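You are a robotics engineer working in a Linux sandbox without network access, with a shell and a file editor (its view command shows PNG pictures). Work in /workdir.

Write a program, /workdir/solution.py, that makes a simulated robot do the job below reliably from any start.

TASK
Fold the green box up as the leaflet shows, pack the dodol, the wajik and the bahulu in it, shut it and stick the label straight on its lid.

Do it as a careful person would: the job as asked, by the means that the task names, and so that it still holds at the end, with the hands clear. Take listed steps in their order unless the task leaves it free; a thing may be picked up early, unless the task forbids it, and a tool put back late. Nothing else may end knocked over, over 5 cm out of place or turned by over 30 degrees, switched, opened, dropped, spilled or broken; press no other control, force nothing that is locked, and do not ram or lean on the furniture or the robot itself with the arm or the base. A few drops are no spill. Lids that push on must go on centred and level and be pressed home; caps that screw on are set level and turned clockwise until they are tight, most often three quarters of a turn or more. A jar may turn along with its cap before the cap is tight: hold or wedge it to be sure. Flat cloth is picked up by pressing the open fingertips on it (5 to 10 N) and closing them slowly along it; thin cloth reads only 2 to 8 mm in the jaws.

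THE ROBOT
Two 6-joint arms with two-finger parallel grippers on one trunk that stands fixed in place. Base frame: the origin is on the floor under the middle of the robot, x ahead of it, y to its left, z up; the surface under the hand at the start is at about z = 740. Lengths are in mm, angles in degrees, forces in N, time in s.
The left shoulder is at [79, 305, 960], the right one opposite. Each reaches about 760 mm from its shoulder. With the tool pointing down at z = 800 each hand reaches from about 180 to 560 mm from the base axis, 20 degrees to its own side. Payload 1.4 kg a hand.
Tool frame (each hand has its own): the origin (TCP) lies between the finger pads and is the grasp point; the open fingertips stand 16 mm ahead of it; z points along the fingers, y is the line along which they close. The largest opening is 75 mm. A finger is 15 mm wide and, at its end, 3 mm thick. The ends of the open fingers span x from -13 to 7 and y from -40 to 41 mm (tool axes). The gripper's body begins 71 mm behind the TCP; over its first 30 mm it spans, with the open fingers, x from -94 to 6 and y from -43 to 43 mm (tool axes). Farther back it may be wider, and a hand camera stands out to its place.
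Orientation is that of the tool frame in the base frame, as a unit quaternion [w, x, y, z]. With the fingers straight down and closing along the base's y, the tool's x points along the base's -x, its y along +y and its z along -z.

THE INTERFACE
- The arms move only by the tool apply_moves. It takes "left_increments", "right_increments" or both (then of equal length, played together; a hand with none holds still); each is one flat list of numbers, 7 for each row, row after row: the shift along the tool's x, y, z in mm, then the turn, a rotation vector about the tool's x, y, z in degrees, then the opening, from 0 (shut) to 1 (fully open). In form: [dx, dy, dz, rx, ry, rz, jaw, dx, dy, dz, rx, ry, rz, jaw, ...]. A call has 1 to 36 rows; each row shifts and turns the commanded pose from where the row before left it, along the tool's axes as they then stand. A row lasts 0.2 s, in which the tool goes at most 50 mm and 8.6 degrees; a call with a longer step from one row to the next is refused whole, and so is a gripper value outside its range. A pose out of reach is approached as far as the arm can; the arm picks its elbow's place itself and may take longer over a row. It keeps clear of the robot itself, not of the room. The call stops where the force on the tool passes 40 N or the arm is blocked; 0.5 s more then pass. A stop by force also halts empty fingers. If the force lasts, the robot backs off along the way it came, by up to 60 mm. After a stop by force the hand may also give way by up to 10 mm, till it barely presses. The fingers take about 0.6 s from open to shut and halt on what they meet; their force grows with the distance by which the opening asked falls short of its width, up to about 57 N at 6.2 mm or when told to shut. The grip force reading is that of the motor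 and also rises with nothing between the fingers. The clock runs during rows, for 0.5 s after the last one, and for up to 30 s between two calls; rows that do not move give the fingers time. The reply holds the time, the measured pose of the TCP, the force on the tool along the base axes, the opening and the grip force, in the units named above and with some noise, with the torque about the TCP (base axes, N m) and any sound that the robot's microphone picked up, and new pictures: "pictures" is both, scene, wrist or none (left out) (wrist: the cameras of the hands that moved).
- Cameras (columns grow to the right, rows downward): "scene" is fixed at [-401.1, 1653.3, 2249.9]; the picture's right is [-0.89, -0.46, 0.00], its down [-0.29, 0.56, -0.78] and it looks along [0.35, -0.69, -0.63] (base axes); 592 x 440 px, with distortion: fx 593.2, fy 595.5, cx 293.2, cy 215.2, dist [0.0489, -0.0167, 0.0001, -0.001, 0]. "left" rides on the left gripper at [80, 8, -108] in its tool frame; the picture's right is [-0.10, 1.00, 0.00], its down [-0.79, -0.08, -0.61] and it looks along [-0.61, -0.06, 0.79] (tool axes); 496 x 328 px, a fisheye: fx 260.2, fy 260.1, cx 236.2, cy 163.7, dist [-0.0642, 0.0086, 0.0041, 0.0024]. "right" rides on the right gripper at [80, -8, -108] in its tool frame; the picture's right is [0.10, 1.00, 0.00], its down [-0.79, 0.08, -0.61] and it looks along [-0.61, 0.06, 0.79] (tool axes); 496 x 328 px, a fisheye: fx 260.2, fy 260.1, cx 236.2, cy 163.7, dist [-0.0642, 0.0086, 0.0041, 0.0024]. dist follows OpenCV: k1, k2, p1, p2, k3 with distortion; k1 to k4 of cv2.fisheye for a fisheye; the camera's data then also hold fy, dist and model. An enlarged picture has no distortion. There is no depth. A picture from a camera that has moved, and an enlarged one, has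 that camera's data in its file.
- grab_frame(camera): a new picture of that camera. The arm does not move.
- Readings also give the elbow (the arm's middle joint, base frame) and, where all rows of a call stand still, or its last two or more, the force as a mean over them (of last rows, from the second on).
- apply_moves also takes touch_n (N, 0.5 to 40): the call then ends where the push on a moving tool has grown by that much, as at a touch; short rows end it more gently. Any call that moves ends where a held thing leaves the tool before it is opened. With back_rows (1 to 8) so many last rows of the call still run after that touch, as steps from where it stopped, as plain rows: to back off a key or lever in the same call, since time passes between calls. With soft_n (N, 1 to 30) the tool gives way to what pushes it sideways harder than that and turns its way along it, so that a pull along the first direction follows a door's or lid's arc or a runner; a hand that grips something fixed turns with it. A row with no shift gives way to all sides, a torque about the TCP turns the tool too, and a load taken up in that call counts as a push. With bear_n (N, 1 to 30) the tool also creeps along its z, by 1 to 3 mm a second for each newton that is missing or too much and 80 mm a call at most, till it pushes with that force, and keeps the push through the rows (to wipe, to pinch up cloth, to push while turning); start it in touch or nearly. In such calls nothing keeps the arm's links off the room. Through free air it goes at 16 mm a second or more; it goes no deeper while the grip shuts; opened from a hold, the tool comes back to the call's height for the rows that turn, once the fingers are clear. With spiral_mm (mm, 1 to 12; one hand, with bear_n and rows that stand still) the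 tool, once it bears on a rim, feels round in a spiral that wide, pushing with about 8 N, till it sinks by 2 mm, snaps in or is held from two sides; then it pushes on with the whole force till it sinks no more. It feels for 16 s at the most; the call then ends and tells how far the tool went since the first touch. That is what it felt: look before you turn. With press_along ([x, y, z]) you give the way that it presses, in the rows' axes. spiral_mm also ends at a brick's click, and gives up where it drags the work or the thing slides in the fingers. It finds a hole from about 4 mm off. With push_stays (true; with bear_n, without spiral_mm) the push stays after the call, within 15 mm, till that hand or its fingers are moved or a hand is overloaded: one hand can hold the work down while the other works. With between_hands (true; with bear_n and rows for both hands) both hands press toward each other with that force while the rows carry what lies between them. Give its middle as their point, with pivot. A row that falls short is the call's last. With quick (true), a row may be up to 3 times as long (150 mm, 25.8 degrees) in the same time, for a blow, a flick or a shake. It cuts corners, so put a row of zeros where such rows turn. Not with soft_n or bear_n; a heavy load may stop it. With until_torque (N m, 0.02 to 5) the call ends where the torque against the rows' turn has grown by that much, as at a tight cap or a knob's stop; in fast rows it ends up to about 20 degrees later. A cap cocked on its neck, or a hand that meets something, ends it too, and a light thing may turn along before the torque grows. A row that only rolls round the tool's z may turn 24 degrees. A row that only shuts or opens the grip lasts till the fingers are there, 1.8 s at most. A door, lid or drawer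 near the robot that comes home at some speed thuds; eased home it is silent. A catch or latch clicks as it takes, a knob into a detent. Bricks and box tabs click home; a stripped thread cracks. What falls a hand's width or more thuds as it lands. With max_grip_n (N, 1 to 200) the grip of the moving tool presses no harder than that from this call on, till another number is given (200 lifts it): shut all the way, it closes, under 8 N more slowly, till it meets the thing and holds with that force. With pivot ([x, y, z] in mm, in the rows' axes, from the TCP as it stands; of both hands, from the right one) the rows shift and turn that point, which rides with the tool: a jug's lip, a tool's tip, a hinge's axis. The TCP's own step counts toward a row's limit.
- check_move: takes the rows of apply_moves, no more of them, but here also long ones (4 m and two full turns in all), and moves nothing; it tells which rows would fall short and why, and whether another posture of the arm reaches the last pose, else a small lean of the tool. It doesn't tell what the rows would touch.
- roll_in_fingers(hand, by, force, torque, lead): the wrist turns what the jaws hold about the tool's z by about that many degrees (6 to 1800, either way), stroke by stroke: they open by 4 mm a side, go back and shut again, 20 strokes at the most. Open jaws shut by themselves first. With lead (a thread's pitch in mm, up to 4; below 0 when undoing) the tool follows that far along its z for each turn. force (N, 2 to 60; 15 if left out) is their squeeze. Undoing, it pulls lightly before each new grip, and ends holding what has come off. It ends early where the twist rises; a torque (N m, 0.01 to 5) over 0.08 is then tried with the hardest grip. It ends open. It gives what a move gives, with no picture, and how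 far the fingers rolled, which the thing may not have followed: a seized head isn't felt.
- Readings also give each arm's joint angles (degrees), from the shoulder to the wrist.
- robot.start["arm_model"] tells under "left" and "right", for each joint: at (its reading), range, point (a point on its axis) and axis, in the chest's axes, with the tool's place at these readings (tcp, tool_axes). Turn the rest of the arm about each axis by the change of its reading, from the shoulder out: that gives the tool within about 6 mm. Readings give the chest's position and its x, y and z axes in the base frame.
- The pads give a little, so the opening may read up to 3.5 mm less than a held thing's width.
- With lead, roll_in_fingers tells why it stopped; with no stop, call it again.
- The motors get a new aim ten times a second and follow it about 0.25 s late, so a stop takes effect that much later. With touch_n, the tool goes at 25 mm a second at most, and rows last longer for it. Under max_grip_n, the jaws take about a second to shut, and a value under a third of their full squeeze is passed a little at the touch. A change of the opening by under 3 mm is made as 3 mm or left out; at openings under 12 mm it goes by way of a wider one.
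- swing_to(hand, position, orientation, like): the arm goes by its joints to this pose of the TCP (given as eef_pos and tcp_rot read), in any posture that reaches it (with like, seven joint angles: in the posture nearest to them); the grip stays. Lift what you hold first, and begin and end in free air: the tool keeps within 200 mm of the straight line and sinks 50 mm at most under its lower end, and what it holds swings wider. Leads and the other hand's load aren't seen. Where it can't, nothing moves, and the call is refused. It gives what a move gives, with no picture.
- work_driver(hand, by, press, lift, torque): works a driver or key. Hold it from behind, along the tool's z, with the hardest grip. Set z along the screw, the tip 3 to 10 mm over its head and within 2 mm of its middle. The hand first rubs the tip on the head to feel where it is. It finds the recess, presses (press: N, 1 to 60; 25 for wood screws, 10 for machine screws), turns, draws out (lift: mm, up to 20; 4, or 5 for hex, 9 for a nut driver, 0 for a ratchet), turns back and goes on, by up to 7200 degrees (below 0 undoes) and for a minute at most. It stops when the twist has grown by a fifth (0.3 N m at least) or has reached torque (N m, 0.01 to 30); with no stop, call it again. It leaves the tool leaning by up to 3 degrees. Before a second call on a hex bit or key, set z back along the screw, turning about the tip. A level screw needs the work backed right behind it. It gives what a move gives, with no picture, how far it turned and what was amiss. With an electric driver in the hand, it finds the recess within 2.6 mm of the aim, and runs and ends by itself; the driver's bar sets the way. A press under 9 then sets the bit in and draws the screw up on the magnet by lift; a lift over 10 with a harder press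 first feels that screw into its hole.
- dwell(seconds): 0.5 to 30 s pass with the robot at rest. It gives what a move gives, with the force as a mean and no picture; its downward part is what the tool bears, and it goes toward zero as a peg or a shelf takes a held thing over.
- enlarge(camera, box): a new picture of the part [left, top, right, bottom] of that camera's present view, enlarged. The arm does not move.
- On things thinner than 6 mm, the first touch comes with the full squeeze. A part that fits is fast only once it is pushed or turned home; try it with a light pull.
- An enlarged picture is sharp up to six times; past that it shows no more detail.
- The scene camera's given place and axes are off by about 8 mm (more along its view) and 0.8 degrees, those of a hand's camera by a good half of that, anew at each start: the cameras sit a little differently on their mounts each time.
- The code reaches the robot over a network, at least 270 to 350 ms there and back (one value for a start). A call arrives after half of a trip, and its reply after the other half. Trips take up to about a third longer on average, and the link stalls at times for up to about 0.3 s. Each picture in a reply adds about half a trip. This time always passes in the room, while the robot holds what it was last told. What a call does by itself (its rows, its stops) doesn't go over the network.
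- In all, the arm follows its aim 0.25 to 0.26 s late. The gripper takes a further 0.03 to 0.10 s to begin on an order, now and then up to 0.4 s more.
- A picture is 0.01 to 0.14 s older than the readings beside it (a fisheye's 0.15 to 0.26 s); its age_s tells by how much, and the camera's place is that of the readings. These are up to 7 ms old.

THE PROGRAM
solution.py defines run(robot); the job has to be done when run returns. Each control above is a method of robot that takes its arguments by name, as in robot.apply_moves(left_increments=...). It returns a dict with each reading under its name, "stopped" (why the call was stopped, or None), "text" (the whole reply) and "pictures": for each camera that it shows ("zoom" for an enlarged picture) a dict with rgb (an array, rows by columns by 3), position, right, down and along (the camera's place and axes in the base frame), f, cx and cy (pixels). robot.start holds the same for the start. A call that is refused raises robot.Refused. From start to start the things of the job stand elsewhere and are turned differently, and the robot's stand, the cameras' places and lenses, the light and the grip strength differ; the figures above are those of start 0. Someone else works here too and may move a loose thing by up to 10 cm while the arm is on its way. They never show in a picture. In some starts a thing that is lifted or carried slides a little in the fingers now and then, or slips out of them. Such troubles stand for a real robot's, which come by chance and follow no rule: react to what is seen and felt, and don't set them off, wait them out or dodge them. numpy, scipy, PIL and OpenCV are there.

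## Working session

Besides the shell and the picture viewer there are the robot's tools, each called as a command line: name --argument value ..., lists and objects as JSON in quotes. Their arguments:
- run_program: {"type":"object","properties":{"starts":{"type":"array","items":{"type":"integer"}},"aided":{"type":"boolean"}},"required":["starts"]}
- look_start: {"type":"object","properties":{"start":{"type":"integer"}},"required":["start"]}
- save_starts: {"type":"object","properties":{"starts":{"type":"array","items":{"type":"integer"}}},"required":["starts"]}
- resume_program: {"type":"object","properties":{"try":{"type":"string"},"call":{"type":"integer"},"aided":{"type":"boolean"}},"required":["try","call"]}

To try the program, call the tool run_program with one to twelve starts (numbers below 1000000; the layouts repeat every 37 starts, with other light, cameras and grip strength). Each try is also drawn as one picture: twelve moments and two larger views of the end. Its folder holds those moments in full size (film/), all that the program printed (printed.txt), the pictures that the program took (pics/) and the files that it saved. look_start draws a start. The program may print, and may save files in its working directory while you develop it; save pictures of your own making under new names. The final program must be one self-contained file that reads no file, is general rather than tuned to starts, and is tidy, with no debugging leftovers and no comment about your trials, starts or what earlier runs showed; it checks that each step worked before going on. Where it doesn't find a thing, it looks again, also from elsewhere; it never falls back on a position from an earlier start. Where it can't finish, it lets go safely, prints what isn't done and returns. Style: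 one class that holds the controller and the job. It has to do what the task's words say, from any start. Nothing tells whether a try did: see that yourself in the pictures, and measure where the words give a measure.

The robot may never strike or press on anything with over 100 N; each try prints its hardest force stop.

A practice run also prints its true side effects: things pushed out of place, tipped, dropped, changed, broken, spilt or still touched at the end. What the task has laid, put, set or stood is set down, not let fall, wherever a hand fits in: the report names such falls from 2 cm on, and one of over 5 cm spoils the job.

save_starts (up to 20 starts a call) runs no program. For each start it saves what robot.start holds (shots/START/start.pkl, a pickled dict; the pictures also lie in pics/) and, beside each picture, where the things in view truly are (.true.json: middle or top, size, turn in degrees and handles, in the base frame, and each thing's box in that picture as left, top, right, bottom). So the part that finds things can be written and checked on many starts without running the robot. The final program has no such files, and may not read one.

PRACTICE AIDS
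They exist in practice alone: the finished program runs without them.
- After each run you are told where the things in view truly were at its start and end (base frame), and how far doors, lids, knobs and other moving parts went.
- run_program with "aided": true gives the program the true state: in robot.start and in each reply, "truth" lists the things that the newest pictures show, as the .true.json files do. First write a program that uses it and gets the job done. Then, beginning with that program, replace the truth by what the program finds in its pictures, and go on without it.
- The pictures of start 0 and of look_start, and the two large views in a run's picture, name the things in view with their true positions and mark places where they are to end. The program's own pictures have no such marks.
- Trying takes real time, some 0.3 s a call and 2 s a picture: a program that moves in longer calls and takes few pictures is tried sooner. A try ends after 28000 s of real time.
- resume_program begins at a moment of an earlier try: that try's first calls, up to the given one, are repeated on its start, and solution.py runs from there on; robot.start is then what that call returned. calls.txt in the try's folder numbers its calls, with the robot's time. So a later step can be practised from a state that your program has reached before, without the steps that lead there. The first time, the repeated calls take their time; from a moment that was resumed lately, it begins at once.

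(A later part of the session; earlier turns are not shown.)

```bash
cd /workdir; python3 - <<'EOF'
s=open('ex/x1.py').read()
s=s.replace("""    p.move({h: to(f(-3, 75), force=-Z * press, at=(o.cx, -o.sg * 18, 0), rows=3)})
""","""    p.move({h: [to(f(-3, 75), force=-Z * 3, at=(o.cx, -o.sg * 18, 0), rows=2), to(rows=2), to(force=-Z * press, rows=3)]})
""")
s=s.replace("to(jaw=0, rows=5)","to(jaw=0, rows=5)").replace("back=4","back=5")
i=s.index('def experiment')
s=s[:i]+'''def holder(p, h, q2, jaw2, spots, solids):
    G = []
    for spot in spots:
        for tilt in (0, 20, 35):
            for hd in range(0, 360, 45) if tilt else (0,):
                for roll in range(0, 360, 45):
                    M = pose(spin(np.array((cos(hd), sin(hd), 0)), float(tilt)) @ spin(Z, float(roll)) @ spin(Y, 180.), (*spot, 3))
                    low = min([(x, y, 0) for x in (-6.5, 6) for y in (-2.7, 2.7)], key=lambda c: M[2, :3] @ c)
                    if (p.finger[:, :3] @ M[2, :3]).min() > -6: G.append((M @ shift(-np.array(low)), tilt))
    cost = np.array([g[1] for g in G]) / 6; G = np.array([g[0] for g in G])
    q, spare = p.motor_angles(h, p.box @ G); ok = spare > 8; G, q, cost = G[ok], q[ok], cost[ok]
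    r = p.room(h, q, 0, None, solids); ok = r > 0; G, q, r, cost = G[ok], q[ok], r[ok], cost[ok]
    for qq in q2: r = np.minimum(r, p.room(h, q, 0, (qq, jaw2)))
    k = (np.minimum(r, 25) - cost).argmax(); return G[k], r[k]
def push_options(p, name, L, spots, a0, top):
    P = p.panels[name]
    for h in HANDS:
        for s in spots:
            for flip in (1, -1):
                for lean in (0, 15, -15, 30, -30):
                    for tilt in (0, 12):
                        x = P.axis * flip; along = (-Z * cos(tilt) - P.way * sin(tilt)) * cos(lean) + x * sin(lean)
                        def f(a, up=0, out=0, s=s, x=x, along=along, tilt=tilt, lean=lean):
                            d = lambda a: P.way * cos(a) + Z * sin(a)
                            tip = P.hinge + P.axis * s + d(a) * L - d(max(a, 90 - tilt)) * 13 + d(max(a, 90 - tilt) - 90) * 4.2 + P.way * out
                            tip[2] = max(tip[2], 3) + up
                            return hand_pose(tip, along, x, (-6.5 * np.sign(lean), 0, 0))
                        yield SimpleNamespace(hand=h, f=f, jaw=0, cost=abs(lean) / 6 - tilt / 6, poses=[f(a0, 50, 6), f(a0, 0, 6), f(60), f(100), f(top)], info=(s, flip, lean, tilt))
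def experiment(p):
    k = START // 37
    views = {h: p.prepare(h, p.robot.start['pictures'][h]) for h in HANDS}
    for h in HANDS: say(p.fit_mount(views[h])); p.look(h, view=views[h])
    for h in HANDS: p.park(OTHER[h]); p.calibrate(h, 9); say(p.arms[h].learnt)
    press, grip, back = [(15, 8, 5), (25, 13, 5), (30, 18, 5), (22, 8, 5), (25, 13, 9), (18, 13, 7)][k % 6]
    for _ in range(3):
        if lever(p, 'left inner', press, grip, back=back) > 10: break
    o = pinch(p, 'left inner', (0,), 130); fold_to(p, o, 90)
    B = planar(p.box[0, 3] + 50, 10, -90); p.move({o.hand: [B @ o.f(90)]}, 8); p.state('moved', o.hand)
    p.box_places.append(np.array([B[0, 3], B[1, 3], -90])); p.adjust()
    try: fold_to(p, o, 130); fold_to(p, o, 140)
    except Snag as e: say(e)
    fold_to(p, o, 70); let_go(p, o); p.look(o.hand, {'left inner': 10, 'left top': 10})
    for _ in range(3):
        if lever(p, 'front', press, grip, top=42, back=back) > 10: break
    else: lever(p, 'front', 25, 13, top=42)
    a0 = p.angles['front']; o = best(p, push_options(p, 'front', 63, (-60, 60), a0, 165)); h = o.hand; g = OTHER[h]
    H, r = holder(p, g, p.motor_angles(h, p.box @ np.array(o.poses))[0], 0, [(x, 35) for x in (-75, -40, 40, 75)], p.solids(angles={'front': 150}, but=[n for n in p.panels if 'front' not in n and 'left inner' != n]))
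    say('push', h, o.info, 'hold', H[:3, 2:].T, r)
    p.park(g); p.travel(h, p.box @ o.poses[0], 0); p.look(h, {'front': 5}); B = p.box
    p.travel(g, B @ H @ shift(0, 0, -35), 0)
    p.move({g: [B @ H @ shift(0, 0, -8), to(B @ H, force=-Z * 3, rows=2), to(force=-Z * 15, rows=3)], h: B @ o.poses[1]}, 15); p.state('hold', h, g)
    cur = a0
    for top, F, hold in [[(110, 0, 0), (135, 0, 0), (150, 0, 0), (170, 0, 0), (170, 5, 0), (170, 5, 30)], [(170, 3, 10), (170, 3, 30), (170, 15, 10)], [(170, 3, 30), (170, 3, 60)], [(170, 3, 60), (170, 25, 5)], [(170, 3, 0), (170, 3, 120)], [(170, 3, 3)] * 5][k % 6]:
        p.move({h: [B @ o.f(a) for a in np.linspace(cur, top, int((top - cur) / 8) + 2)] + [to(force=-Z * F, rows=2)]}); p.state(f'at {top} {F}', h)
        for _ in range(-(-hold // 30)): p.wait(min(hold, 30))
        if hold: p.state(f'held {hold}', h)
        cur = 45
        p.move({h: [to(force=(0, 0, 0))] + [B @ o.f(a) for a in np.linspace(top, cur, 10)]}); p.state('back', h)
    p.wait(5); p.state('5s'); p.wait(30); p.state('35s')
    p.move({g: [to(force=(0, 0, 0), rows=2), B @ H @ shift(0, 0, -50)], h: B @ o.f(cur, 50, 5)}); p.cheat(); p.touched = True; p.look(h, {'front': 10})
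    for name in ('right inner', 'right back ear', 'left back ear', 'right wing'):
        try: lever(p, name, press, grip, back=back)
        except Snag as e: say(name, e)
'''
open('ex/x1.py','w').write(s)
EOF
./mk.sh x1; timeout 550 python3 sim/go.py 46; cut -c1-220 sim/out/run_start46/out.txt | tail -n +23
```

```text
46 robot 111 s; real 18 s; calls 46
  look right [38] hits 308 0.89 misfit 1 place [313.5  14.3 -86.5]   0.1s
[  3.6  -2.5   1.7   0.4   1.8   2.3  -0.3   0.4   0.4 -10.1   5.3   1.3   0.5  -0.4  -0.2  -2.1  -1.4  -8.6   0.    0.   -0.5   1.    0.8  -0. ]
  look left [41] hits 222 0.84 misfit 0 place [313.5  14.3 -86.5]   0.1s
[43] lever left inner left (0, -1, 12) press 25 grip 13 t=105.0 | l tip[-201.1   -6.9   11.7] err[-0.5 -0.6 -0.7] F[ 0.6  0.5 -0.7] w75.0 B311,24,741,-86,0
[45] shut t=109.0 | l tip[-205.7  -18.2    6.6] err[ -8.  -11.8   4.1] F[-4.6  1.5 30.2] w51.8 B310,26,742,-86,0 liw=2.7 lwt=-2.5
   STOPPED force
Traceback (most recent call last):
  File "/workdir/sim/out/run_start46/prog.py", line 929, in run
    try: experiment(p)
         ~~~~~~~~~~^^^
  File "/workdir/sim/out/run_start46/prog.py", line 1025, in experiment
    if lever(p, 'left inner', press, grip, back=back) > 10: break
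       ~~~~~^^^^^^^^^^^^^^^^^^^^^^^^^^^^^^^^^^^^^^^^^
  File "/workdir/sim/out/run_start46/prog.py", line 962, in lever
    p.move({h: [to(f(top, o.L), at=(o.cx, -o.sg * o.L / 2, 0))]}); p.state('up', h)
    ~~~~~~^^^^^^^^^^^^^^^^^^^^^^^^^^^^^^^^^^^^^^^^^^^^^^^^^^^^^^^
  File "/workdir/sim/out/run_start46/prog.py", line 374, in move
    self.send(orders, **options)
    ~~~~~~~~~^^^^^^^^^^^^^^^^^^^
  File "/workdir/sim/out/run_start46/prog.py", line 416, in send
    raise Snag("the arm stopped: " + fault)
prog.Snag: the arm stopped: force
```

```bash
cd /workdir; python3 - <<'EOF'
import re
s=open('src/10_arm.py').read()
s=s.replace('''    def true_pose(self, a, q, load, learnt):
        """Where the fingertips truly are when the motors read q under these torques."""
        return self.base(a, learnt) @ self.chain(a, q + learnt[:6] + learnt[18:] * load)[0]

    def motor_angles(self, h, goal, push=0.0):''','''    def true_pose(self, a, q, learnt):
        """Where the fingertips truly are when the motors of the unloaded arm read q."""
        return self.base(a, learnt) @ self.chain(a, q + learnt[:6] + learnt[18:] * self.torques(a, q))[0]

    def motor_angles(self, h, goal):''')
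s=s.replace("(self.torques(a, q) - push)","self.torques(a, q)")
s=s.replace('''        return self.solve(self.arms[h], self.read_pose(h))[0]
''','''        """The joint angles as read, less what the arm gives under the force that it exerts."""
        a = self.arms[h]
        q = self.solve(a, self.read_pose(h))[0]
        return q - GIVE * self.torques(a, q, a.force, a.contact)
''')
s=s.replace('''        a, q = self.arms[h], self.joints(h)
        return self.true_pose(a, q, self.torques(a, q) - self.torques(a, q, a.force, a.contact), a.learnt)''','''        return self.true_pose(self.arms[h], self.joints(h), self.arms[h].learnt)''')
s=s.replace('''            push = self.torques(self.arms[h], self.motor_angles(h, goals)[0], forces, contacts)
            q, spare = self.motor_angles(h, goals, push)
''','''            q, spare = self.motor_angles(h, goals)
''').replace("solved[h] = q, push","solved[h] = q, self.torques(self.arms[h], q, forces, contacts)")
s=s.replace("torque / STIFFNESS","torque * (SOFTNESS + GIVE)").replace("push / STIFFNESS","push * (SOFTNESS + GIVE)")
s=s.replace("self.chain(a, a.q)[0][:3, 3] - self.read_pose(h)[:3, 3]","a.goal[:3, 3] - self.where(h)[:3, 3]")
open('src/10_arm.py','w').write(s)
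s=open('src/01_const.py').read()
s=s.replace('''# The arms: stiffness (N m per degree) and dead band from friction (degrees) of each joint.
STIFFNESS = np.radians([80, 80, 80, 10, 10, 10])''','''# For each joint: how far its motor and its gear give (degrees per N m), and its dead band from friction.
SOFTNESS = 1 / np.radians([80, 80, 80, 10, 10, 10])
GIVE = np.array([0.1, 0.1, 0.1, 0.8, 0.8, 0.8])''')
open('src/01_const.py','w').write(s)
s=open('src/20_vision.py').read()
s=s.replace('''        a, q = self.arms[h], self.joints(h)
''','').replace('''                               q=q, load=self.torques(a, q) - self.torques(a, q, a.force, a.contact),
                               arms=''','''                               q=self.joints(h), arms=''')
s=s.replace("view.q, view.load, learnt","view.q, learnt").replace('("q", "load", "eye", "place")','("q", "eye", "place")').replace("q=view.q, load=view.load,","q=view.q,")
s=s.replace("self.true_pose(a, a.q, self.torques(a, a.q) - self.torques(a, a.q, a.force, a.contact), a.learnt)","self.true_pose(a, a.q, a.learnt)")
open('src/20_vision.py','w').write(s)
s=open('ex/dev.py').read()
s=s.replace("load=view.load,","force=s.arms[h].force, contact=s.arms[h].contact,")
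open('ex/dev.py','w').write(s)
s=open('sim/sim.py').read()
s=s.replace("DEAD_BAND[i] * STIFFNESS[i]","DEAD_BAND[i] / SOFTNESS[i]").replace("np.degrees(STIFFNESS[i]) * R.uniform(.92, 1.08)","np.degrees(1 / (SOFTNESS[i] * R.uniform(.96, 1.04) + GIVE[i]))")
s=s.replace("return q - s.offset(h, q - s.err[h][:6])","i = s.m.actuator(h + '0').id; return q - s.offset(h, q - s.err[h][:6]) + GIVE * s.d.actuator_force[i:i + 6]")
open('sim/sim.py','w').write(s)
s=open('ex/x1.py').read()
s=s.replace("    press, grip, back =","""    for h, spot in (('right', (40, 0)), ('left', (-40, 0))):
        for x, al in (((0, -1, 0), (0, 0, -1)), ((1 * SIDE[h] * -1, .3, 0), (0, .35, -1))):
            G = p.box @ hand_pose((*spot, 3), al, x); p.park(OTHER[h]); p.travel(h, shift(0, 0, 30) @ G, 20); p.move({h: shift(0, 0, 8) @ G}, 15); p.look(h)
            for F in (4, 15, 28):
                p.move({h: to(G, force=-Z * F, rows=3)}); p.state(f'press {F}', h); keep = pickle.dumps((p.looks, p.box_places, p.doubt, {g: p.arms[g].learnt for g in HANDS})); p.look(h)
                p.looks, p.box_places, p.doubt, L = pickle.loads(keep)
                for g in HANDS: p.arms[g].learnt = L[g]
            p.move({h: [to(G, force=(0, 0, 0), rows=3), shift(0, 0, 40) @ G]})
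    press, grip, back =""")
s=s.replace("(30, 18, 5)","(28, 18, 5)")
open('ex/x1.py','w').write(s)
EOF
./mk.sh x1; timeout 550 python3 sim/go.py 46; cut -c1-220 sim/out/run_start46/out.txt | tail -n +24
```

```text
46 robot 368 s; real 58 s; calls 146
[  3.6  -2.3   1.6   0.3   1.7   2.3  -0.3   0.4   0.4 -10.    5.1   1.8   0.5  -0.4  -0.2  -2.3  -1.4  -8.5   0.   -0.   -0.4   1.    0.8   0. ]
  look right [41] hits 230 0.88 misfit 1 place [313.9  14.2 -86.4]   0.1s
[42] press 4 t=103.3 | r tip[41.5 -1.2  3.3] err[ 1.4 -1.1  0.3] F[ 2.  -0.1  7.6] w20.0 B311,24,741,-86,0
  look right [43] hits 228 0.91 misfit 1 place [313.9  14.2 -86.4]   0.1s
[44] press 15 t=105.3 | r tip[41.7 -1.3  3.2] err[ 1.6 -1.2  0.2] F[-0.2 -2.  19.7] w20.0 B311,24,741,-86,0
  look right [45] hits 226 0.90 misfit 1 place [313.9  14.2 -86.4]   0.1s
[46] press 28 t=107.3 | r tip[41.9 -1.5  2.9] err[ 1.9 -1.4 -0.1] F[ 2.3  0.2 32.6] w20.0 B311,24,741,-86,0
  look right [47] hits 228 0.91 misfit 3 place [313.9  14.2 -86.4]   0.1s
  look right [51] hits 193 0.96 misfit 1 place [313.8  14.2 -86.5]   0.1s
[52] press 4 t=116.7 | r tip[42.6 -1.9  7.4] err[ 2.6 -2.   4.4] F[-0.3 -1.3  8.3] w19.9 B311,24,741,-86,0
  look right [53] hits 192 0.96 misfit 2 place [313.7  14.2 -86.5]   0.1s
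[54] press 15 t=118.7 | r tip[42.9 -1.6  7.1] err[ 2.9 -1.7  4.1] F[-1.  -1.1 20.3] w19.7 B311,24,741,-86,0
  look right [55] hits 192 0.96 misfit 2 place [313.8  14.2 -86.5]   0.1s
[56] press 28 t=120.7 | r tip[43.7 -2.   6.5] err[ 3.6 -2.1  3.5] F[-0.6  0.1 34. ] w19.5 B311,24,741,-86,0
  look right [57] hits 190 0.95 misfit 6 place [313.8  14.3 -86.5]   0.1s
  look left [62] hits 224 0.90 misfit 1 place [313.7  14.3 -86.4]   0.1s
[63] press 4 t=134.6 | l tip[-39.4  -3.9   3.9] err[ 0.5 -4.   0.9] F[-0.7 -0.4  7.7] w20.0 B311,24,741,-86,0
  look left [64] hits 212 0.88 misfit 0 place [313.7  14.3 -86.4]   0.1s
[65] press 15 t=136.6 | l tip[-39.4  -4.1   3.8] err[ 0.5 -4.2  0.8] F[ 0.1  2.9 18.9] w20.0 B311,24,741,-86,0
  look left [66] hits 213 0.89 misfit 1 place [313.7  14.3 -86.4]   0.1s
[67] press 28 t=138.6 | l tip[-39.9  -4.6   3.6] err[ 0.  -4.7  0.6] F[ 0.1  1.8 31.4] w20.0 B311,24,741,-86,0
  look left [68] hits 219 0.91 misfit 1 place [313.7  14.3 -86.4]   0.1s
  look left [72] hits 185 0.95 misfit 2 place [313.6  14.3 -86.4]   0.1s
[73] press 4 t=148.1 | l tip[-41.5  -0.7   8.1] err[-1.5 -0.8  5.1] F[-0.5 -2.7  8.4] w19.9 B311,24,741,-86,0
  look left [74] hits 179 0.93 misfit 1 place [313.6  14.3 -86.4]   0.1s
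[75] press 15 t=150.1 | l tip[-41.7  -0.6   7.8] err[-1.7 -0.7  4.8] F[-1.  -0.5 22.3] w19.6 B311,24,741,-86,0
  look left [76] hits 186 0.95 misfit 2 place [313.6  14.3 -86.4]   0.1s
[77] press 28 t=152.1 | l tip[-42.2  -1.2   7.4] err[-2.2 -1.3  4.4] F[-0.4 -0.5 33.6] w19.4 B311,24,741,-86,0
  look left [78] hits 182 0.94 misfit 3 place [313.6  14.3 -86.4]   0.1s
  look left [81] hits 235 0.90 misfit 6 place [313.7  14.3 -86.4]   0.1s
[83] lever left inner left (0, -1, 12) press 25 grip 13 t=161.4 | l tip[-199.7   -6.7   12.4] err[ 0.9 -0.3  0. ] F[ 0.1 -0.6  0.9] w75.0 B311,24,741,-86,0
[85] shut t=165.4 | l tip[-203.7   -3.7    4. ] err[-6.1  2.6  1.5] F[-6.2  2.5 25.9] w53.9 B308,28,742,-87,0 liw=2.8 lwt=-2.4
[86] up t=167.7 | l tip[-191.9   -4.3   29.8] err[-5.9  2.1  1.1] F[-0.7  0.6 25.1] w48.8 B309,27,742,-87,0 liw=48.5 lwt=-0.8
[87] rel t=170.7 | l tip[-200.    -6.6   71.1] err[-0.2 -0.3  0.3] F[-0.7 -1.4  0.5] w75.0 B309,27,741,-86,0 liw=20.0
  look left [88] hits 174 0.90 misfit 1 place [311.2  17.7 -86.9] NEW left inner=20.0(20.0) 0.1s
  look left [90] hits 317 0.84 misfit 1 place [311.1  17.1 -86.9]  left inner=20.8(20.0) 0.1s
[91] pinch left inner left (0, -1, 15) t=175.5 | l tip[-192.6   -0.4   25.1] err[ 0.1 -0.4  1.5] F[-1.3  2.   3.9] w74.9 B309,27,741,-86,0 liw=20.0
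[92] shut t=177.3 | l tip[-177.2   -0.5   35.4] err[ 8.8 -0.5  7.4] F[ 1.7 -0.1  2.9] w2.1 B315,11,741,-84,0 liw=43.6 lwt=9.3
[93] fold 90 t=179.3 | l tip[-157.1   -0.2   41.6] err[11.  -0.2  8.1] F[4.5 2.1 3.4] w2.1 B314,13,741,-84,0 liw=79.8 lwt=7.5
[94] moved t=181.8 | l tip[-164.5   40.    43. ] err[ -6.5 -18.6   9.5] F[-0.3 -1.3  5.2] w2.2 B333,26,743,-90,2 bw=1.8 liw=81.1 lwt=9.7
[95] fold 130 t=183.9 | l tip[-150.6   -5.5   32. ] err[-3.1 -5.5  6. ] F[-2.3 -0.4  5.7] w2.2 B346,28,742,-91,0 liw=119.7 lwt=11.7
the left hand can't reach there
[96] fold 70 t=186.5 | l tip[-181.6   -5.6   36.6] err[-2.6 -5.6  5. ] F[ 1.6 -1.8  4.5] w2.1 B353,21,742,-89,0 liw=70.3
[97] free t=188.3 | l tip[-200.4    1.5   89.2] err[-0.8  1.5  1.2] F[ 0.9 -0.5 -2.3] w75.0 B354,21,741,-89,0 liw=65.2
  look left [98] hits 335 0.97 misfit 1 place [356.4  11.4 -89.2] NEW left inner=65.2(65.2) left top=0.1(-0.0) 0.1s
  look left [100] hits 197 0.96 misfit 2 place [356.1  10.6 -89.2]   0.1s
[102] lever front left (45, 1, 0) press 25 grip 13 t=195.6 | l tip[-45.1 -86.5  11. ] err[-0.1  0.  -0.1] F[-1.1  0.4  1.1] w75.0 B354,21,741,-89,0 liw=65.2
[104] shut t=199.7 | l tip[-44.6 -88.    2.3] err[ 0.4 -4.8  1.1] F[ 2.1 -1.1 24.2] w62.3 B351,21,741,-89,0 liw=65.2
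[105] up t=201.7 | l tip[-43.6 -78.8  26.4] err[ 1.4 -4.3  0.6] F[ 1.  -0.2 24. ] w58.3 B352,21,741,-89,0 fw=44.8 liw=65.2
[106] rel t=204.5 | l tip[-44.1 -86.2  70.1] err[ 0.9 -0.2  0.6] F[-1.7  2.3  1. ] w75.0 B352,21,741,-89,0 fw=17.8 liw=65.2
  look left [107] hits 181 0.97 misfit 0 place [353.9   9.9 -89. ] NEW front=17.7(17.8) 0.1s
push right (-60, -1, 0, 12) hold [[  0.3   0.   -0.9]
 [-72.5  41.    3.9]] 26.80544451890372
  look right [110] hits 241 0.85 misfit 2 place [354.2  10.4 -88.9]  front=15.4(17.8) 0.1s
[112] hold t=219.8 | r tip[  62.  -123.3    5.7] err[ 2.  -1.8 -1.3] F[-1.6  0.4  0.5] w0 | l tip[-73.7  38.2   4.1] err[-1.2 -2.8  0.2] F[-4.1  0.7 14.6] w0 B352,21,741,-89,0 fw=17.8 liw=65.2
[113] at 170 3 t=225.2 | r tip[ 99.1 -57.    3. ] err[ 39.1 -51.4 -11.4] F[ 3.5 -6.7  4.5] w0 B386,9,741,-70,0 fw=1.3 liw=65.2
[114] held 10 t=235.4 | r tip[ 98.2 -55.1   3.1] err[ 38.2 -49.5 -11.3] F[ 4.3 -5.3  6.1] w0 B388,10,741,-70,0 fw=0.8 liw=65.2
[115] back t=238.4 | r tip[  61.  -101.2   32.1] err[ 1.  -1.1 -0.3] F[-0.5  0.7  0. ] w0 B388,10,741,-69,0 fw=14.2 liw=65.2
[116] at 170 3 t=243.0 | r tip[60.2 -9.6  8.2] err[ 0.2 -4.  -6.1] F[1.6 0.7 0.5] w0 B388,10,741,-69,0 fw=14.2 liw=65.2
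[117] held 30 t=273.2 | r tip[59.  -7.2  6.9] err[-1.  -1.6 -7.4] F[ 0.9 -0.3  0.4] w0 B388,9,741,-69,0 fw=13.0 liw=65.2
[118] back t=276.2 | r tip[  61.  -101.2   32.1] err[ 1.  -1.1 -0.3] F[ 0.8  0.8 -1.4] w0 B388,9,741,-69,0 fw=14.2 liw=65.2
[119] at 170 15 t=280.8 | r tip[ 59.9 -11.    5.1] err[-0.1 -5.4 -9.2] F[ 0.9 -0.6 14. ] w0 B388,9,741,-69,0 liw=65.2
[120] held 10 t=291.0 | r tip[ 60.  -10.4   5.2] err[-0.  -4.8 -9.1] F[ 0.7  0.3 15.6] w0 B388,9,741,-69,0 liw=65.2
[121] back t=294.2 | r tip[  61.  -101.2   32.1] err[ 1.  -1.1 -0.3] F[1.  1.3 0.2] w0 B388,9,741,-69,0 fw=13.5 liw=65.2
[122] 5s t=299.3 B388,9,741,-69,0 fw=13.5 liw=65.2
[123] 35s t=329.5 B388,9,741,-69,0 fw=13.5 liw=65.2
  look right [125] hits 259 0.85 misfit 0 place [389.9  -1.6 -69.7] NEW front=10.9(13.5) 0.4s
  look right [128] hits 221 0.86 misfit 1 place [390.5  -1.1 -69.7]   0.1s
[131] lever right inner right (0, 1, 0) press 25 grip 13 t=342.2 | r tip[200.4   0.2  10.4] err[-0.1  0.2 -0.6] F[-1.2 -0.6  1. ] w75.0 B388,9,741,-69,0 fw=13.5 liw=65.2
[133] shut t=346.2 | r tip[202.3   1.7   2.3] err[4.7 1.7 1.1] F[ 2.6 -1.2 27. ] w53.1 B388,6,742,-69,0 fw=13.5 liw=65.2 riw=2.6 rwt=-2.5
[134] up t=348.4 | r tip[176.6   3.7   7.5] err[-10.4   3.7 -20.4] F[-0.1  1.  18.8] w0 B388,6,742,-69,0 fw=13.5 liw=65.2 riw=4.1 rwt=-3.5
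[135] rel t=351.4 | r tip[202.1   3.1  75. ] err[2.1 3.1 5.5] F[ 1.3 -0.7 -0.6] w75.0 B388,7,741,-69,0 fw=13.5 liw=65.2 riw=9.1
  look right [136] hits 180 0.91 misfit 2 place [391.   -3.4 -69.4] NEW right inner=9.3(9.1) 0.1s
  look right [138] hits 185 0.92 misfit 2 place [391.1  -3.  -69.4]   0.1s
[141] lever right back ear right (-82, 1, -24) press 25 grip 13 t=357.7 | r tip[126.8  87.3  12.9] err[-0.8 -0.6 -0.8] F[-0.4 -1.4  0. ] w75.0 B388,7,741,-69,0 fw=13.5 liw=65.2 riw=9.1
[143] shut t=361.7 | r tip[122.8  85.5   3.3] err[ 4.2 -2.4 -0.8] F[ 3.4 -0.9 29.9] w48.8 B389,6,741,-69,0 fw=13.5 liw=65.2 riw=9.1
[144] up t=364.0 | r tip[112.6  86.8  25.3] err[ 4.7 -1.1 -0. ] F[-0.2 -1.6 24. ] w44.8 B389,6,741,-69,0 fw=13.5 liw=65.2 rbe=48.2 riw=9.1
[145] rel t=367.2 | r tip[128.7  91.6  79.4] err[2.2 3.7 7.3] F[2.2 1.4 0. ] w75.0 B389,6,741,-69,0 fw=13.5 liw=65.2 rbe=20.2 riw=9.1
  look right [146] hits 151 0.87 misfit 2 place [391.9  -3.8 -69.3] NEW right back ear=19.8(20.2) 0.1s
left back ear no option
right wing no option
```

```bash
cd /workdir; python3 - <<'EOF'
s=open('ex/x1.py').read()
s=s.replace("[(15, 8, 5), (25, 13, 5), (28, 18, 5), (22, 8, 5), (25, 13, 9), (18, 13, 7)]","[(15, 8, 5), (25, 10, 5), (28, 15, 5), (22, 6, 5), (25, 12, 9), (18, 11, 7)]")
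s=s.replace("""    cur = a0
""","""    d = lambda a: B[:3, :3] @ (-Y * cos(a) + Z * sin(a))
    p.move({h: [to(B @ o.f(a0), force=-d(a0) * 2.5, rows=2), to(rows=1)] + [to(B @ o.f(a), force=-d(a) * 2.5 + d(a + 90) * 2) for a in np.linspace(a0, 70, 8)]}); p.state('70', h); cur = 70
""")
s=s.replace("[B @ o.f(a) for a in np.linspace(cur, top, int((top - cur) / 8) + 2)] + [to(force=-Z * F, rows=2)]","[to(B @ o.f(a), force=d(a + 90) * 2.5) for a in np.linspace(cur, top, int((top - cur) / 8) + 2)] + [to(force=-Z * (F + 2), rows=2)]")
open('ex/x1.py','w').write(s)
EOF
./mk.sh x1; (timeout 550 python3 sim/go.py 9 &  timeout 550 python3 sim/go.py 46; wait); for n in 9 46; do grep -v look sim/out/run_start$n/out.txt | cut -c1-200 | tail -n +26 | head -24; done
```

```text
9 robot 361 s; real 53 s; calls 153
46 robot 388 s; real 57 s; calls 156
[94] fold 70 t=173.5 | l tip[-183.3  -14.3   39.2] err[ -4.2 -14.3   7.6] F[-0.3 -0.8  6.4] w2.2 B344,2,742,-89,0 liw=66.3 lwt=4.0
[95] free t=175.4 | l tip[-199.8    1.2   89.6] err[-0.2  1.2  1.6] F[0.4 1.3 1.1] w75.0 B350,-5,741,-90,0 liw=40.7
[101] lever front right (-70, -1, -12) press 15 grip 8 t=185.5 | r tip[ 64.  -86.8  12.1] err[ 0.4 -0.2 -0.3] F[ 1.5  0.6 -0.1] w75.0 B350,-5,741,-90,0 liw=40.7
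[103] shut t=189.5 | r tip[ 64.9 -87.3   4.1] err[ 1.3 -4.   1.6] F[-0.5 -3.7 19.6] w60.6 B350,-4,741,-90,0 liw=40.7
[104] up t=191.5 | r tip[ 63.9 -76.8  28.1] err[ 0.3 -3.3  1.2] F[-0.7 -1.8 16.4] w57.2 B350,-4,741,-90,0 fw=43.6 liw=40.7
[105] rel t=194.2 | r tip[ 63.1 -85.6  71.4] err[-0.5  0.2  0.6] F[-0.9  0.4  1.3] w75.0 B350,-4,741,-90,0 fw=17.2 liw=40.7
push right (60, -1, 0, 0) hold [[  0.4  -0.4  -0.8]
 [-78.   28.8   4.5]] -22.92224569450748
[110] hold t=202.9 | r tip[ -59.2 -127.4    5.2] err[ 0.8 -2.7 -1.3] F[-0.   1.1  2. ] w0 | l tip[-79.7  31.7   5. ] err[-1.6  2.8  0.4] F[-0.1  1.7 19.8] w0 B350,-4,741,-90,0 fw=17.2 liw=40.7
   SIM t=204.6 call 111: arms near 3.0
[111] 70 t=205.9 | r tip[-57.9 -82.6  46.4] err[ 2.1 -2.7 -1.3] F[-0.7 -2.1  1.7] w0 B350,-4,741,-90,0 fw=66.6 liw=40.7
   SIM t=206.0 call 112: arms near 10.2
   SIM t=206.4 call 112: arms near 20.8
   SIM t=206.8 call 112: arms near 32.4
[112] at 110 0 t=208.5 | r tip[-57.6 -51.4  49.3] err[  2.4 -10.4  -0.6] F[ 1.2 -2.7  1.4] w0 B350,-4,741,-90,0 fw=95.6 liw=40.7
[113] back t=211.5 | r tip[ -59.5 -103.5   32.6] err[ 0.5 -0.6 -0.4] F[ 0.6 -1.1  0.7] w0 B351,-4,741,-90,0 fw=51.9 liw=40.7
[114] at 135 0 t=215.3 | r tip[-60.6 -26.2  43.7] err[-0.6 -4.5  3.9] F[-0.8 -2.1  3.3] w0 B351,-4,741,-91,0 fw=125.8 liw=40.7
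[115] back t=218.4 | r tip[ -59.4 -103.7   32.4] err[ 0.6 -0.8 -0.6] F[-0.4  2.   2.1] w0 B351,-4,741,-90,0 fw=68.9 liw=40.7
[116] at 150 0 t=222.6 | r tip[-63.  -18.8  38.3] err[-3.  -5.9  8.2] F[-0.4 -2.2  5.1] w0 B351,-4,741,-91,0 fw=135.3 lfe=-2.7 liw=40.7 rfe=-2.7
[117] back t=225.6 | r tip[ -59.4 -103.8   32.4] err[ 0.6 -0.9 -0.6] F[ 1.4 -0.4 -3.3] w0 B351,-4,741,-91,0 fw=74.0 liw=40.7
[118] at 170 0 t=230.2 | r tip[-63.8 -14.9  33.5] err[-3.8 -9.3 19.2] F[ 1.2 -2.9  7.9] w0 B351,-4,741,-91,0 fw=140.1 lfe=-5.7 liw=40.7 rfe=-5.7
[119] back t=233.2 | r tip[ -59.5 -104.    32.3] err[ 0.5 -1.1 -0.8] F[ 0.5  1.5 -0.9] w0 B351,-4,741,-91,0 fw=76.4 liw=40.7
[120] at 170 5 t=237.9 | r tip[-64.1 -14.9  33.1] err[-4.1 -9.3 18.8] F[-0.3 -3.5 15.7] w0 B351,-4,741,-91,0 fw=140.4 lfe=-6.0 liw=40.7 rfe=-6.0
[121] back t=240.9 | r tip[ -59.5 -104.    32.3] err[ 0.5 -1.1 -0.8] F[ 0.8 -0.4  0.2] w0 B351,-4,741,-91,0 fw=78.1 liw=40.7
the left hand can't reach there
[96] fold 70 t=186.1 | l tip[-181.4   -5.7   36.6] err[-2.3 -5.7  5. ] F[-2.5 -2.8  3. ] w2.1 B353,21,741,-89,0 liw=70.4
[97] free t=187.9 | l tip[-200.4    1.5   89.1] err[-0.8  1.5  1.2] F[ 0.9 -0.5 -2.3] w75.0 B353,20,741,-89,0 liw=65.2
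[102] lever front left (45, 1, 0) press 25 grip 10 t=195.2 | l tip[-45.1 -86.5  11. ] err[-0.1  0.  -0. ] F[-1.1  0.4  1.1] w75.0 B353,20,741,-89,0 liw=65.2
   SIM t=196.6 call 103: left near plate 0.2
[104] shut t=199.3 | l tip[-44.8 -87.8   2.2] err[ 0.2 -4.6  1. ] F[ 2.2 -1.2 24.2] w62.3 B351,20,741,-89,0 liw=65.2
[105] up t=201.3 | l tip[-43.5 -78.3  26.2] err[ 1.5 -3.9  0.4] F[ 1.  -0.1 24. ] w58.9 B352,20,741,-89,0 fw=44.6 liw=65.2
[106] rel t=204.1 | l tip[-44.1 -86.2  70.2] err[ 0.9 -0.2  0.7] F[-1.7  2.3  1. ] w75.0 B352,20,741,-89,0 fw=17.7 liw=65.2
push right (-60, -1, 0, 12) hold [[  0.3   0.   -0.9]
 [-72.5  41.    3.9]] 26.808470173886086
[112] hold t=219.2 | r tip[  62.  -123.4    5.5] err[ 2.  -1.8 -1.3] F[-1.6  0.4  0.5] w0 | l tip[-73.6  38.3   4. ] err[-1.2 -2.7  0.1] F[-4.1  0.8 14.6] w0 B352,20,741,-89,0 fw=17.7 liw=65.2
[113] 70 t=222.3 | r tip[ 69.  -81.4  44.6] err[ 9.  -4.4 -2.6] F[ 1.6 -3.1 -1.1] w0 B362,15,742,-83,0 fw=48.4 liw=65.2
[114] at 170 3 t=226.3 | r tip[ 61.4 -10.8  23.9] err[ 1.4 -5.2  9.6] F[ 1.6 -3.3 13.4] w0 B364,14,741,-82,0 fw=140.0 lfe=-5.9 liw=65.2 rfe=-5.9
[115] held 10 t=236.4 | r tip[ 62.8 -18.   19. ] err[  2.8 -12.4   4.6] F[ 0.  -3.7 10. ] w0 B365,14,741,-82,0 fw=136.3 lfe=-3.3 liw=65.2 rfe=-3.3
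[116] back t=239.5 | r tip[  61.1 -101.2   32. ] err[ 1.1 -1.2 -0.5] F[1.6 0.7 0.5] w0 B366,14,741,-81,0 fw=80.5 liw=65.2
[117] at 170 3 t=244.1 | r tip[55.  -6.5 26. ] err[-5.  -1.  11.7] F[ 1.1 -4.2 11.5] w0 B366,13,741,-81,0 fw=140.1 lfe=-6.0 liw=65.2 rfe=-6.0
[118] held 30 t=274.2 | r tip[ 63.2 -28.8   7.4] err[  3.2 -23.2  -6.9] F[ 1.1 -2.7  2.8] w0 B369,12,741,-80,0 fw=102.7 liw=65.2
[119] back t=277.3 | r tip[  61.1 -101.2   32. ] err[ 1.1 -1.2 -0.5] F[ 1.1 -0.2  0.5] w0 B371,12,741,-80,0 fw=83.9 liw=65.2
[120] at 170 15 t=281.9 | r tip[57.  -8.4 20.4] err[-3.  -2.8  6.1] F[ 1.4 -2.6 23.6] w0 B371,12,741,-80,0 fw=140.3 lfe=-6.1 liw=65.2 rfe=-6.1
[121] held 10 t=292.0 | r tip[ 61.5 -30.9   2.3] err[  1.5 -25.3 -12. ] F[-0.2 -1.6 17.4] w0 B371,12,741,-80,0 fw=102.2 liw=65.2
[122] back t=295.3 | r tip[  61.1 -101.2   32. ] err[ 1.1 -1.2 -0.5] F[-0.1 -0.9 -0.7] w0 B374,11,741,-78,0 fw=84.8 liw=65.2
[123] 5s t=300.4 B374,11,741,-78,0 fw=84.8 liw=65.2
[124] 35s t=330.6 B373,11,741,-78,0 fw=84.8 liw=65.2
[131] lever right inner right (0, 1, 0) press 25 grip 10 t=342.6 | r tip[200.6   0.2  11.9] err[0.1 0.2 0.9] F[-1.1 -0.8  1. ] w75.0 B373,11,741,-78,0 fw=84.8 liw=65.2
```

```bash
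cd /workdir; python3 - <<'EOF'
s=open('ex/x1.py').read()
s=s.replace("best(p, push_options(p, 'front', 63, (-60, 60), a0, 165))","best(p, [o for o in push_options(p, 'front', 63, (-40, 40), a0, 165) if o.info[0] * SIDE[o.hand] > 0])")
s=s.replace("to(force=-Z * 15, rows=3)], h:","to(force=-Z * 22, rows=3)], h:").replace("for x in (-75, -40, 40, 75)","for x in (-75, -55, 55, 75)")
s=s.replace("p.box[0, 3] + 50","p.box[0, 3] + 62")
open('ex/x1.py','w').write(s)
EOF
./mk.sh x1; (timeout 550 python3 sim/go.py 9 &  timeout 550 python3 sim/go.py 83; wait); for n in 9 83; do grep -E "SIM|push|Snag|option|back t" sim/out/run_start$n/out.txt | cut -c1-200 | head -12; done
```

```text
9 robot 350 s; real 51 s; calls 145
83 robot 439 s; real 63 s; calls 177
push right (-40, -1, 0, 0) hold [[  0.6   0.   -0.8]
[112] back t=213.2 | r tip[  39.2 -105.9   32.4] err[-0.8 -3.1 -0.7] F[ 1.3 -0.4 -0.4] w0 B363,-5,741,-90,0 fw=51.2 liw=40.6
[114] back t=220.0 | r tip[  39.3 -106.    32.1] err[-0.7 -3.2 -0.9] F[-0.3 -0.7 -0.5] w0 B364,-5,741,-90,0 fw=68.1 liw=40.6
[116] back t=227.3 | r tip[  39.4 -106.2   32. ] err[-0.6 -3.3 -1. ] F[ 0.  -0.2  0.1] w0 B364,-5,741,-90,0 fw=74.8 liw=40.6
[118] back t=234.9 | r tip[  39.4 -106.3   32. ] err[-0.6 -3.4 -1. ] F[ 1.1  0.2 -1.1] w0 B365,-5,741,-90,0 fw=76.9 liw=40.6
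[120] back t=242.6 | r tip[  39.4 -106.3   32. ] err[-0.6 -3.4 -1. ] F[-0.5 -1.1  1.8] w0 B365,-5,741,-90,0 fw=78.6 liw=40.6
[123] back t=280.4 | r tip[  39.4 -106.3   32. ] err[-0.6 -3.4 -1. ] F[-0.3  0.2  0.2] w0 B370,-5,741,-90,0 fw=84.9 liw=40.6
   SIM t=324.6 call 129: right finger touches feeder 16.6
   SIM t=325.9 call 131: right finger touches feeder 30.4
right wing no option
push right (-40, -1, 0, 0) hold [[  0.6   0.   -0.8]
[138] back t=276.3 | r tip[  41.7 -104.9   32.6] err[ 1.7 -2.1 -0.4] F[-1.7  1.1  0.1] w0 B367,9,741,-86,0 fw=82.6 liw=41.2
[142] back t=344.3 | r tip[  41.7 -104.9   32.8] err[ 1.7 -2.1 -0.3] F[ 0.8 -0.1 -0.4] w0 B373,8,741,-84,0 fw=84.9 liw=41.2
right wing no option
```

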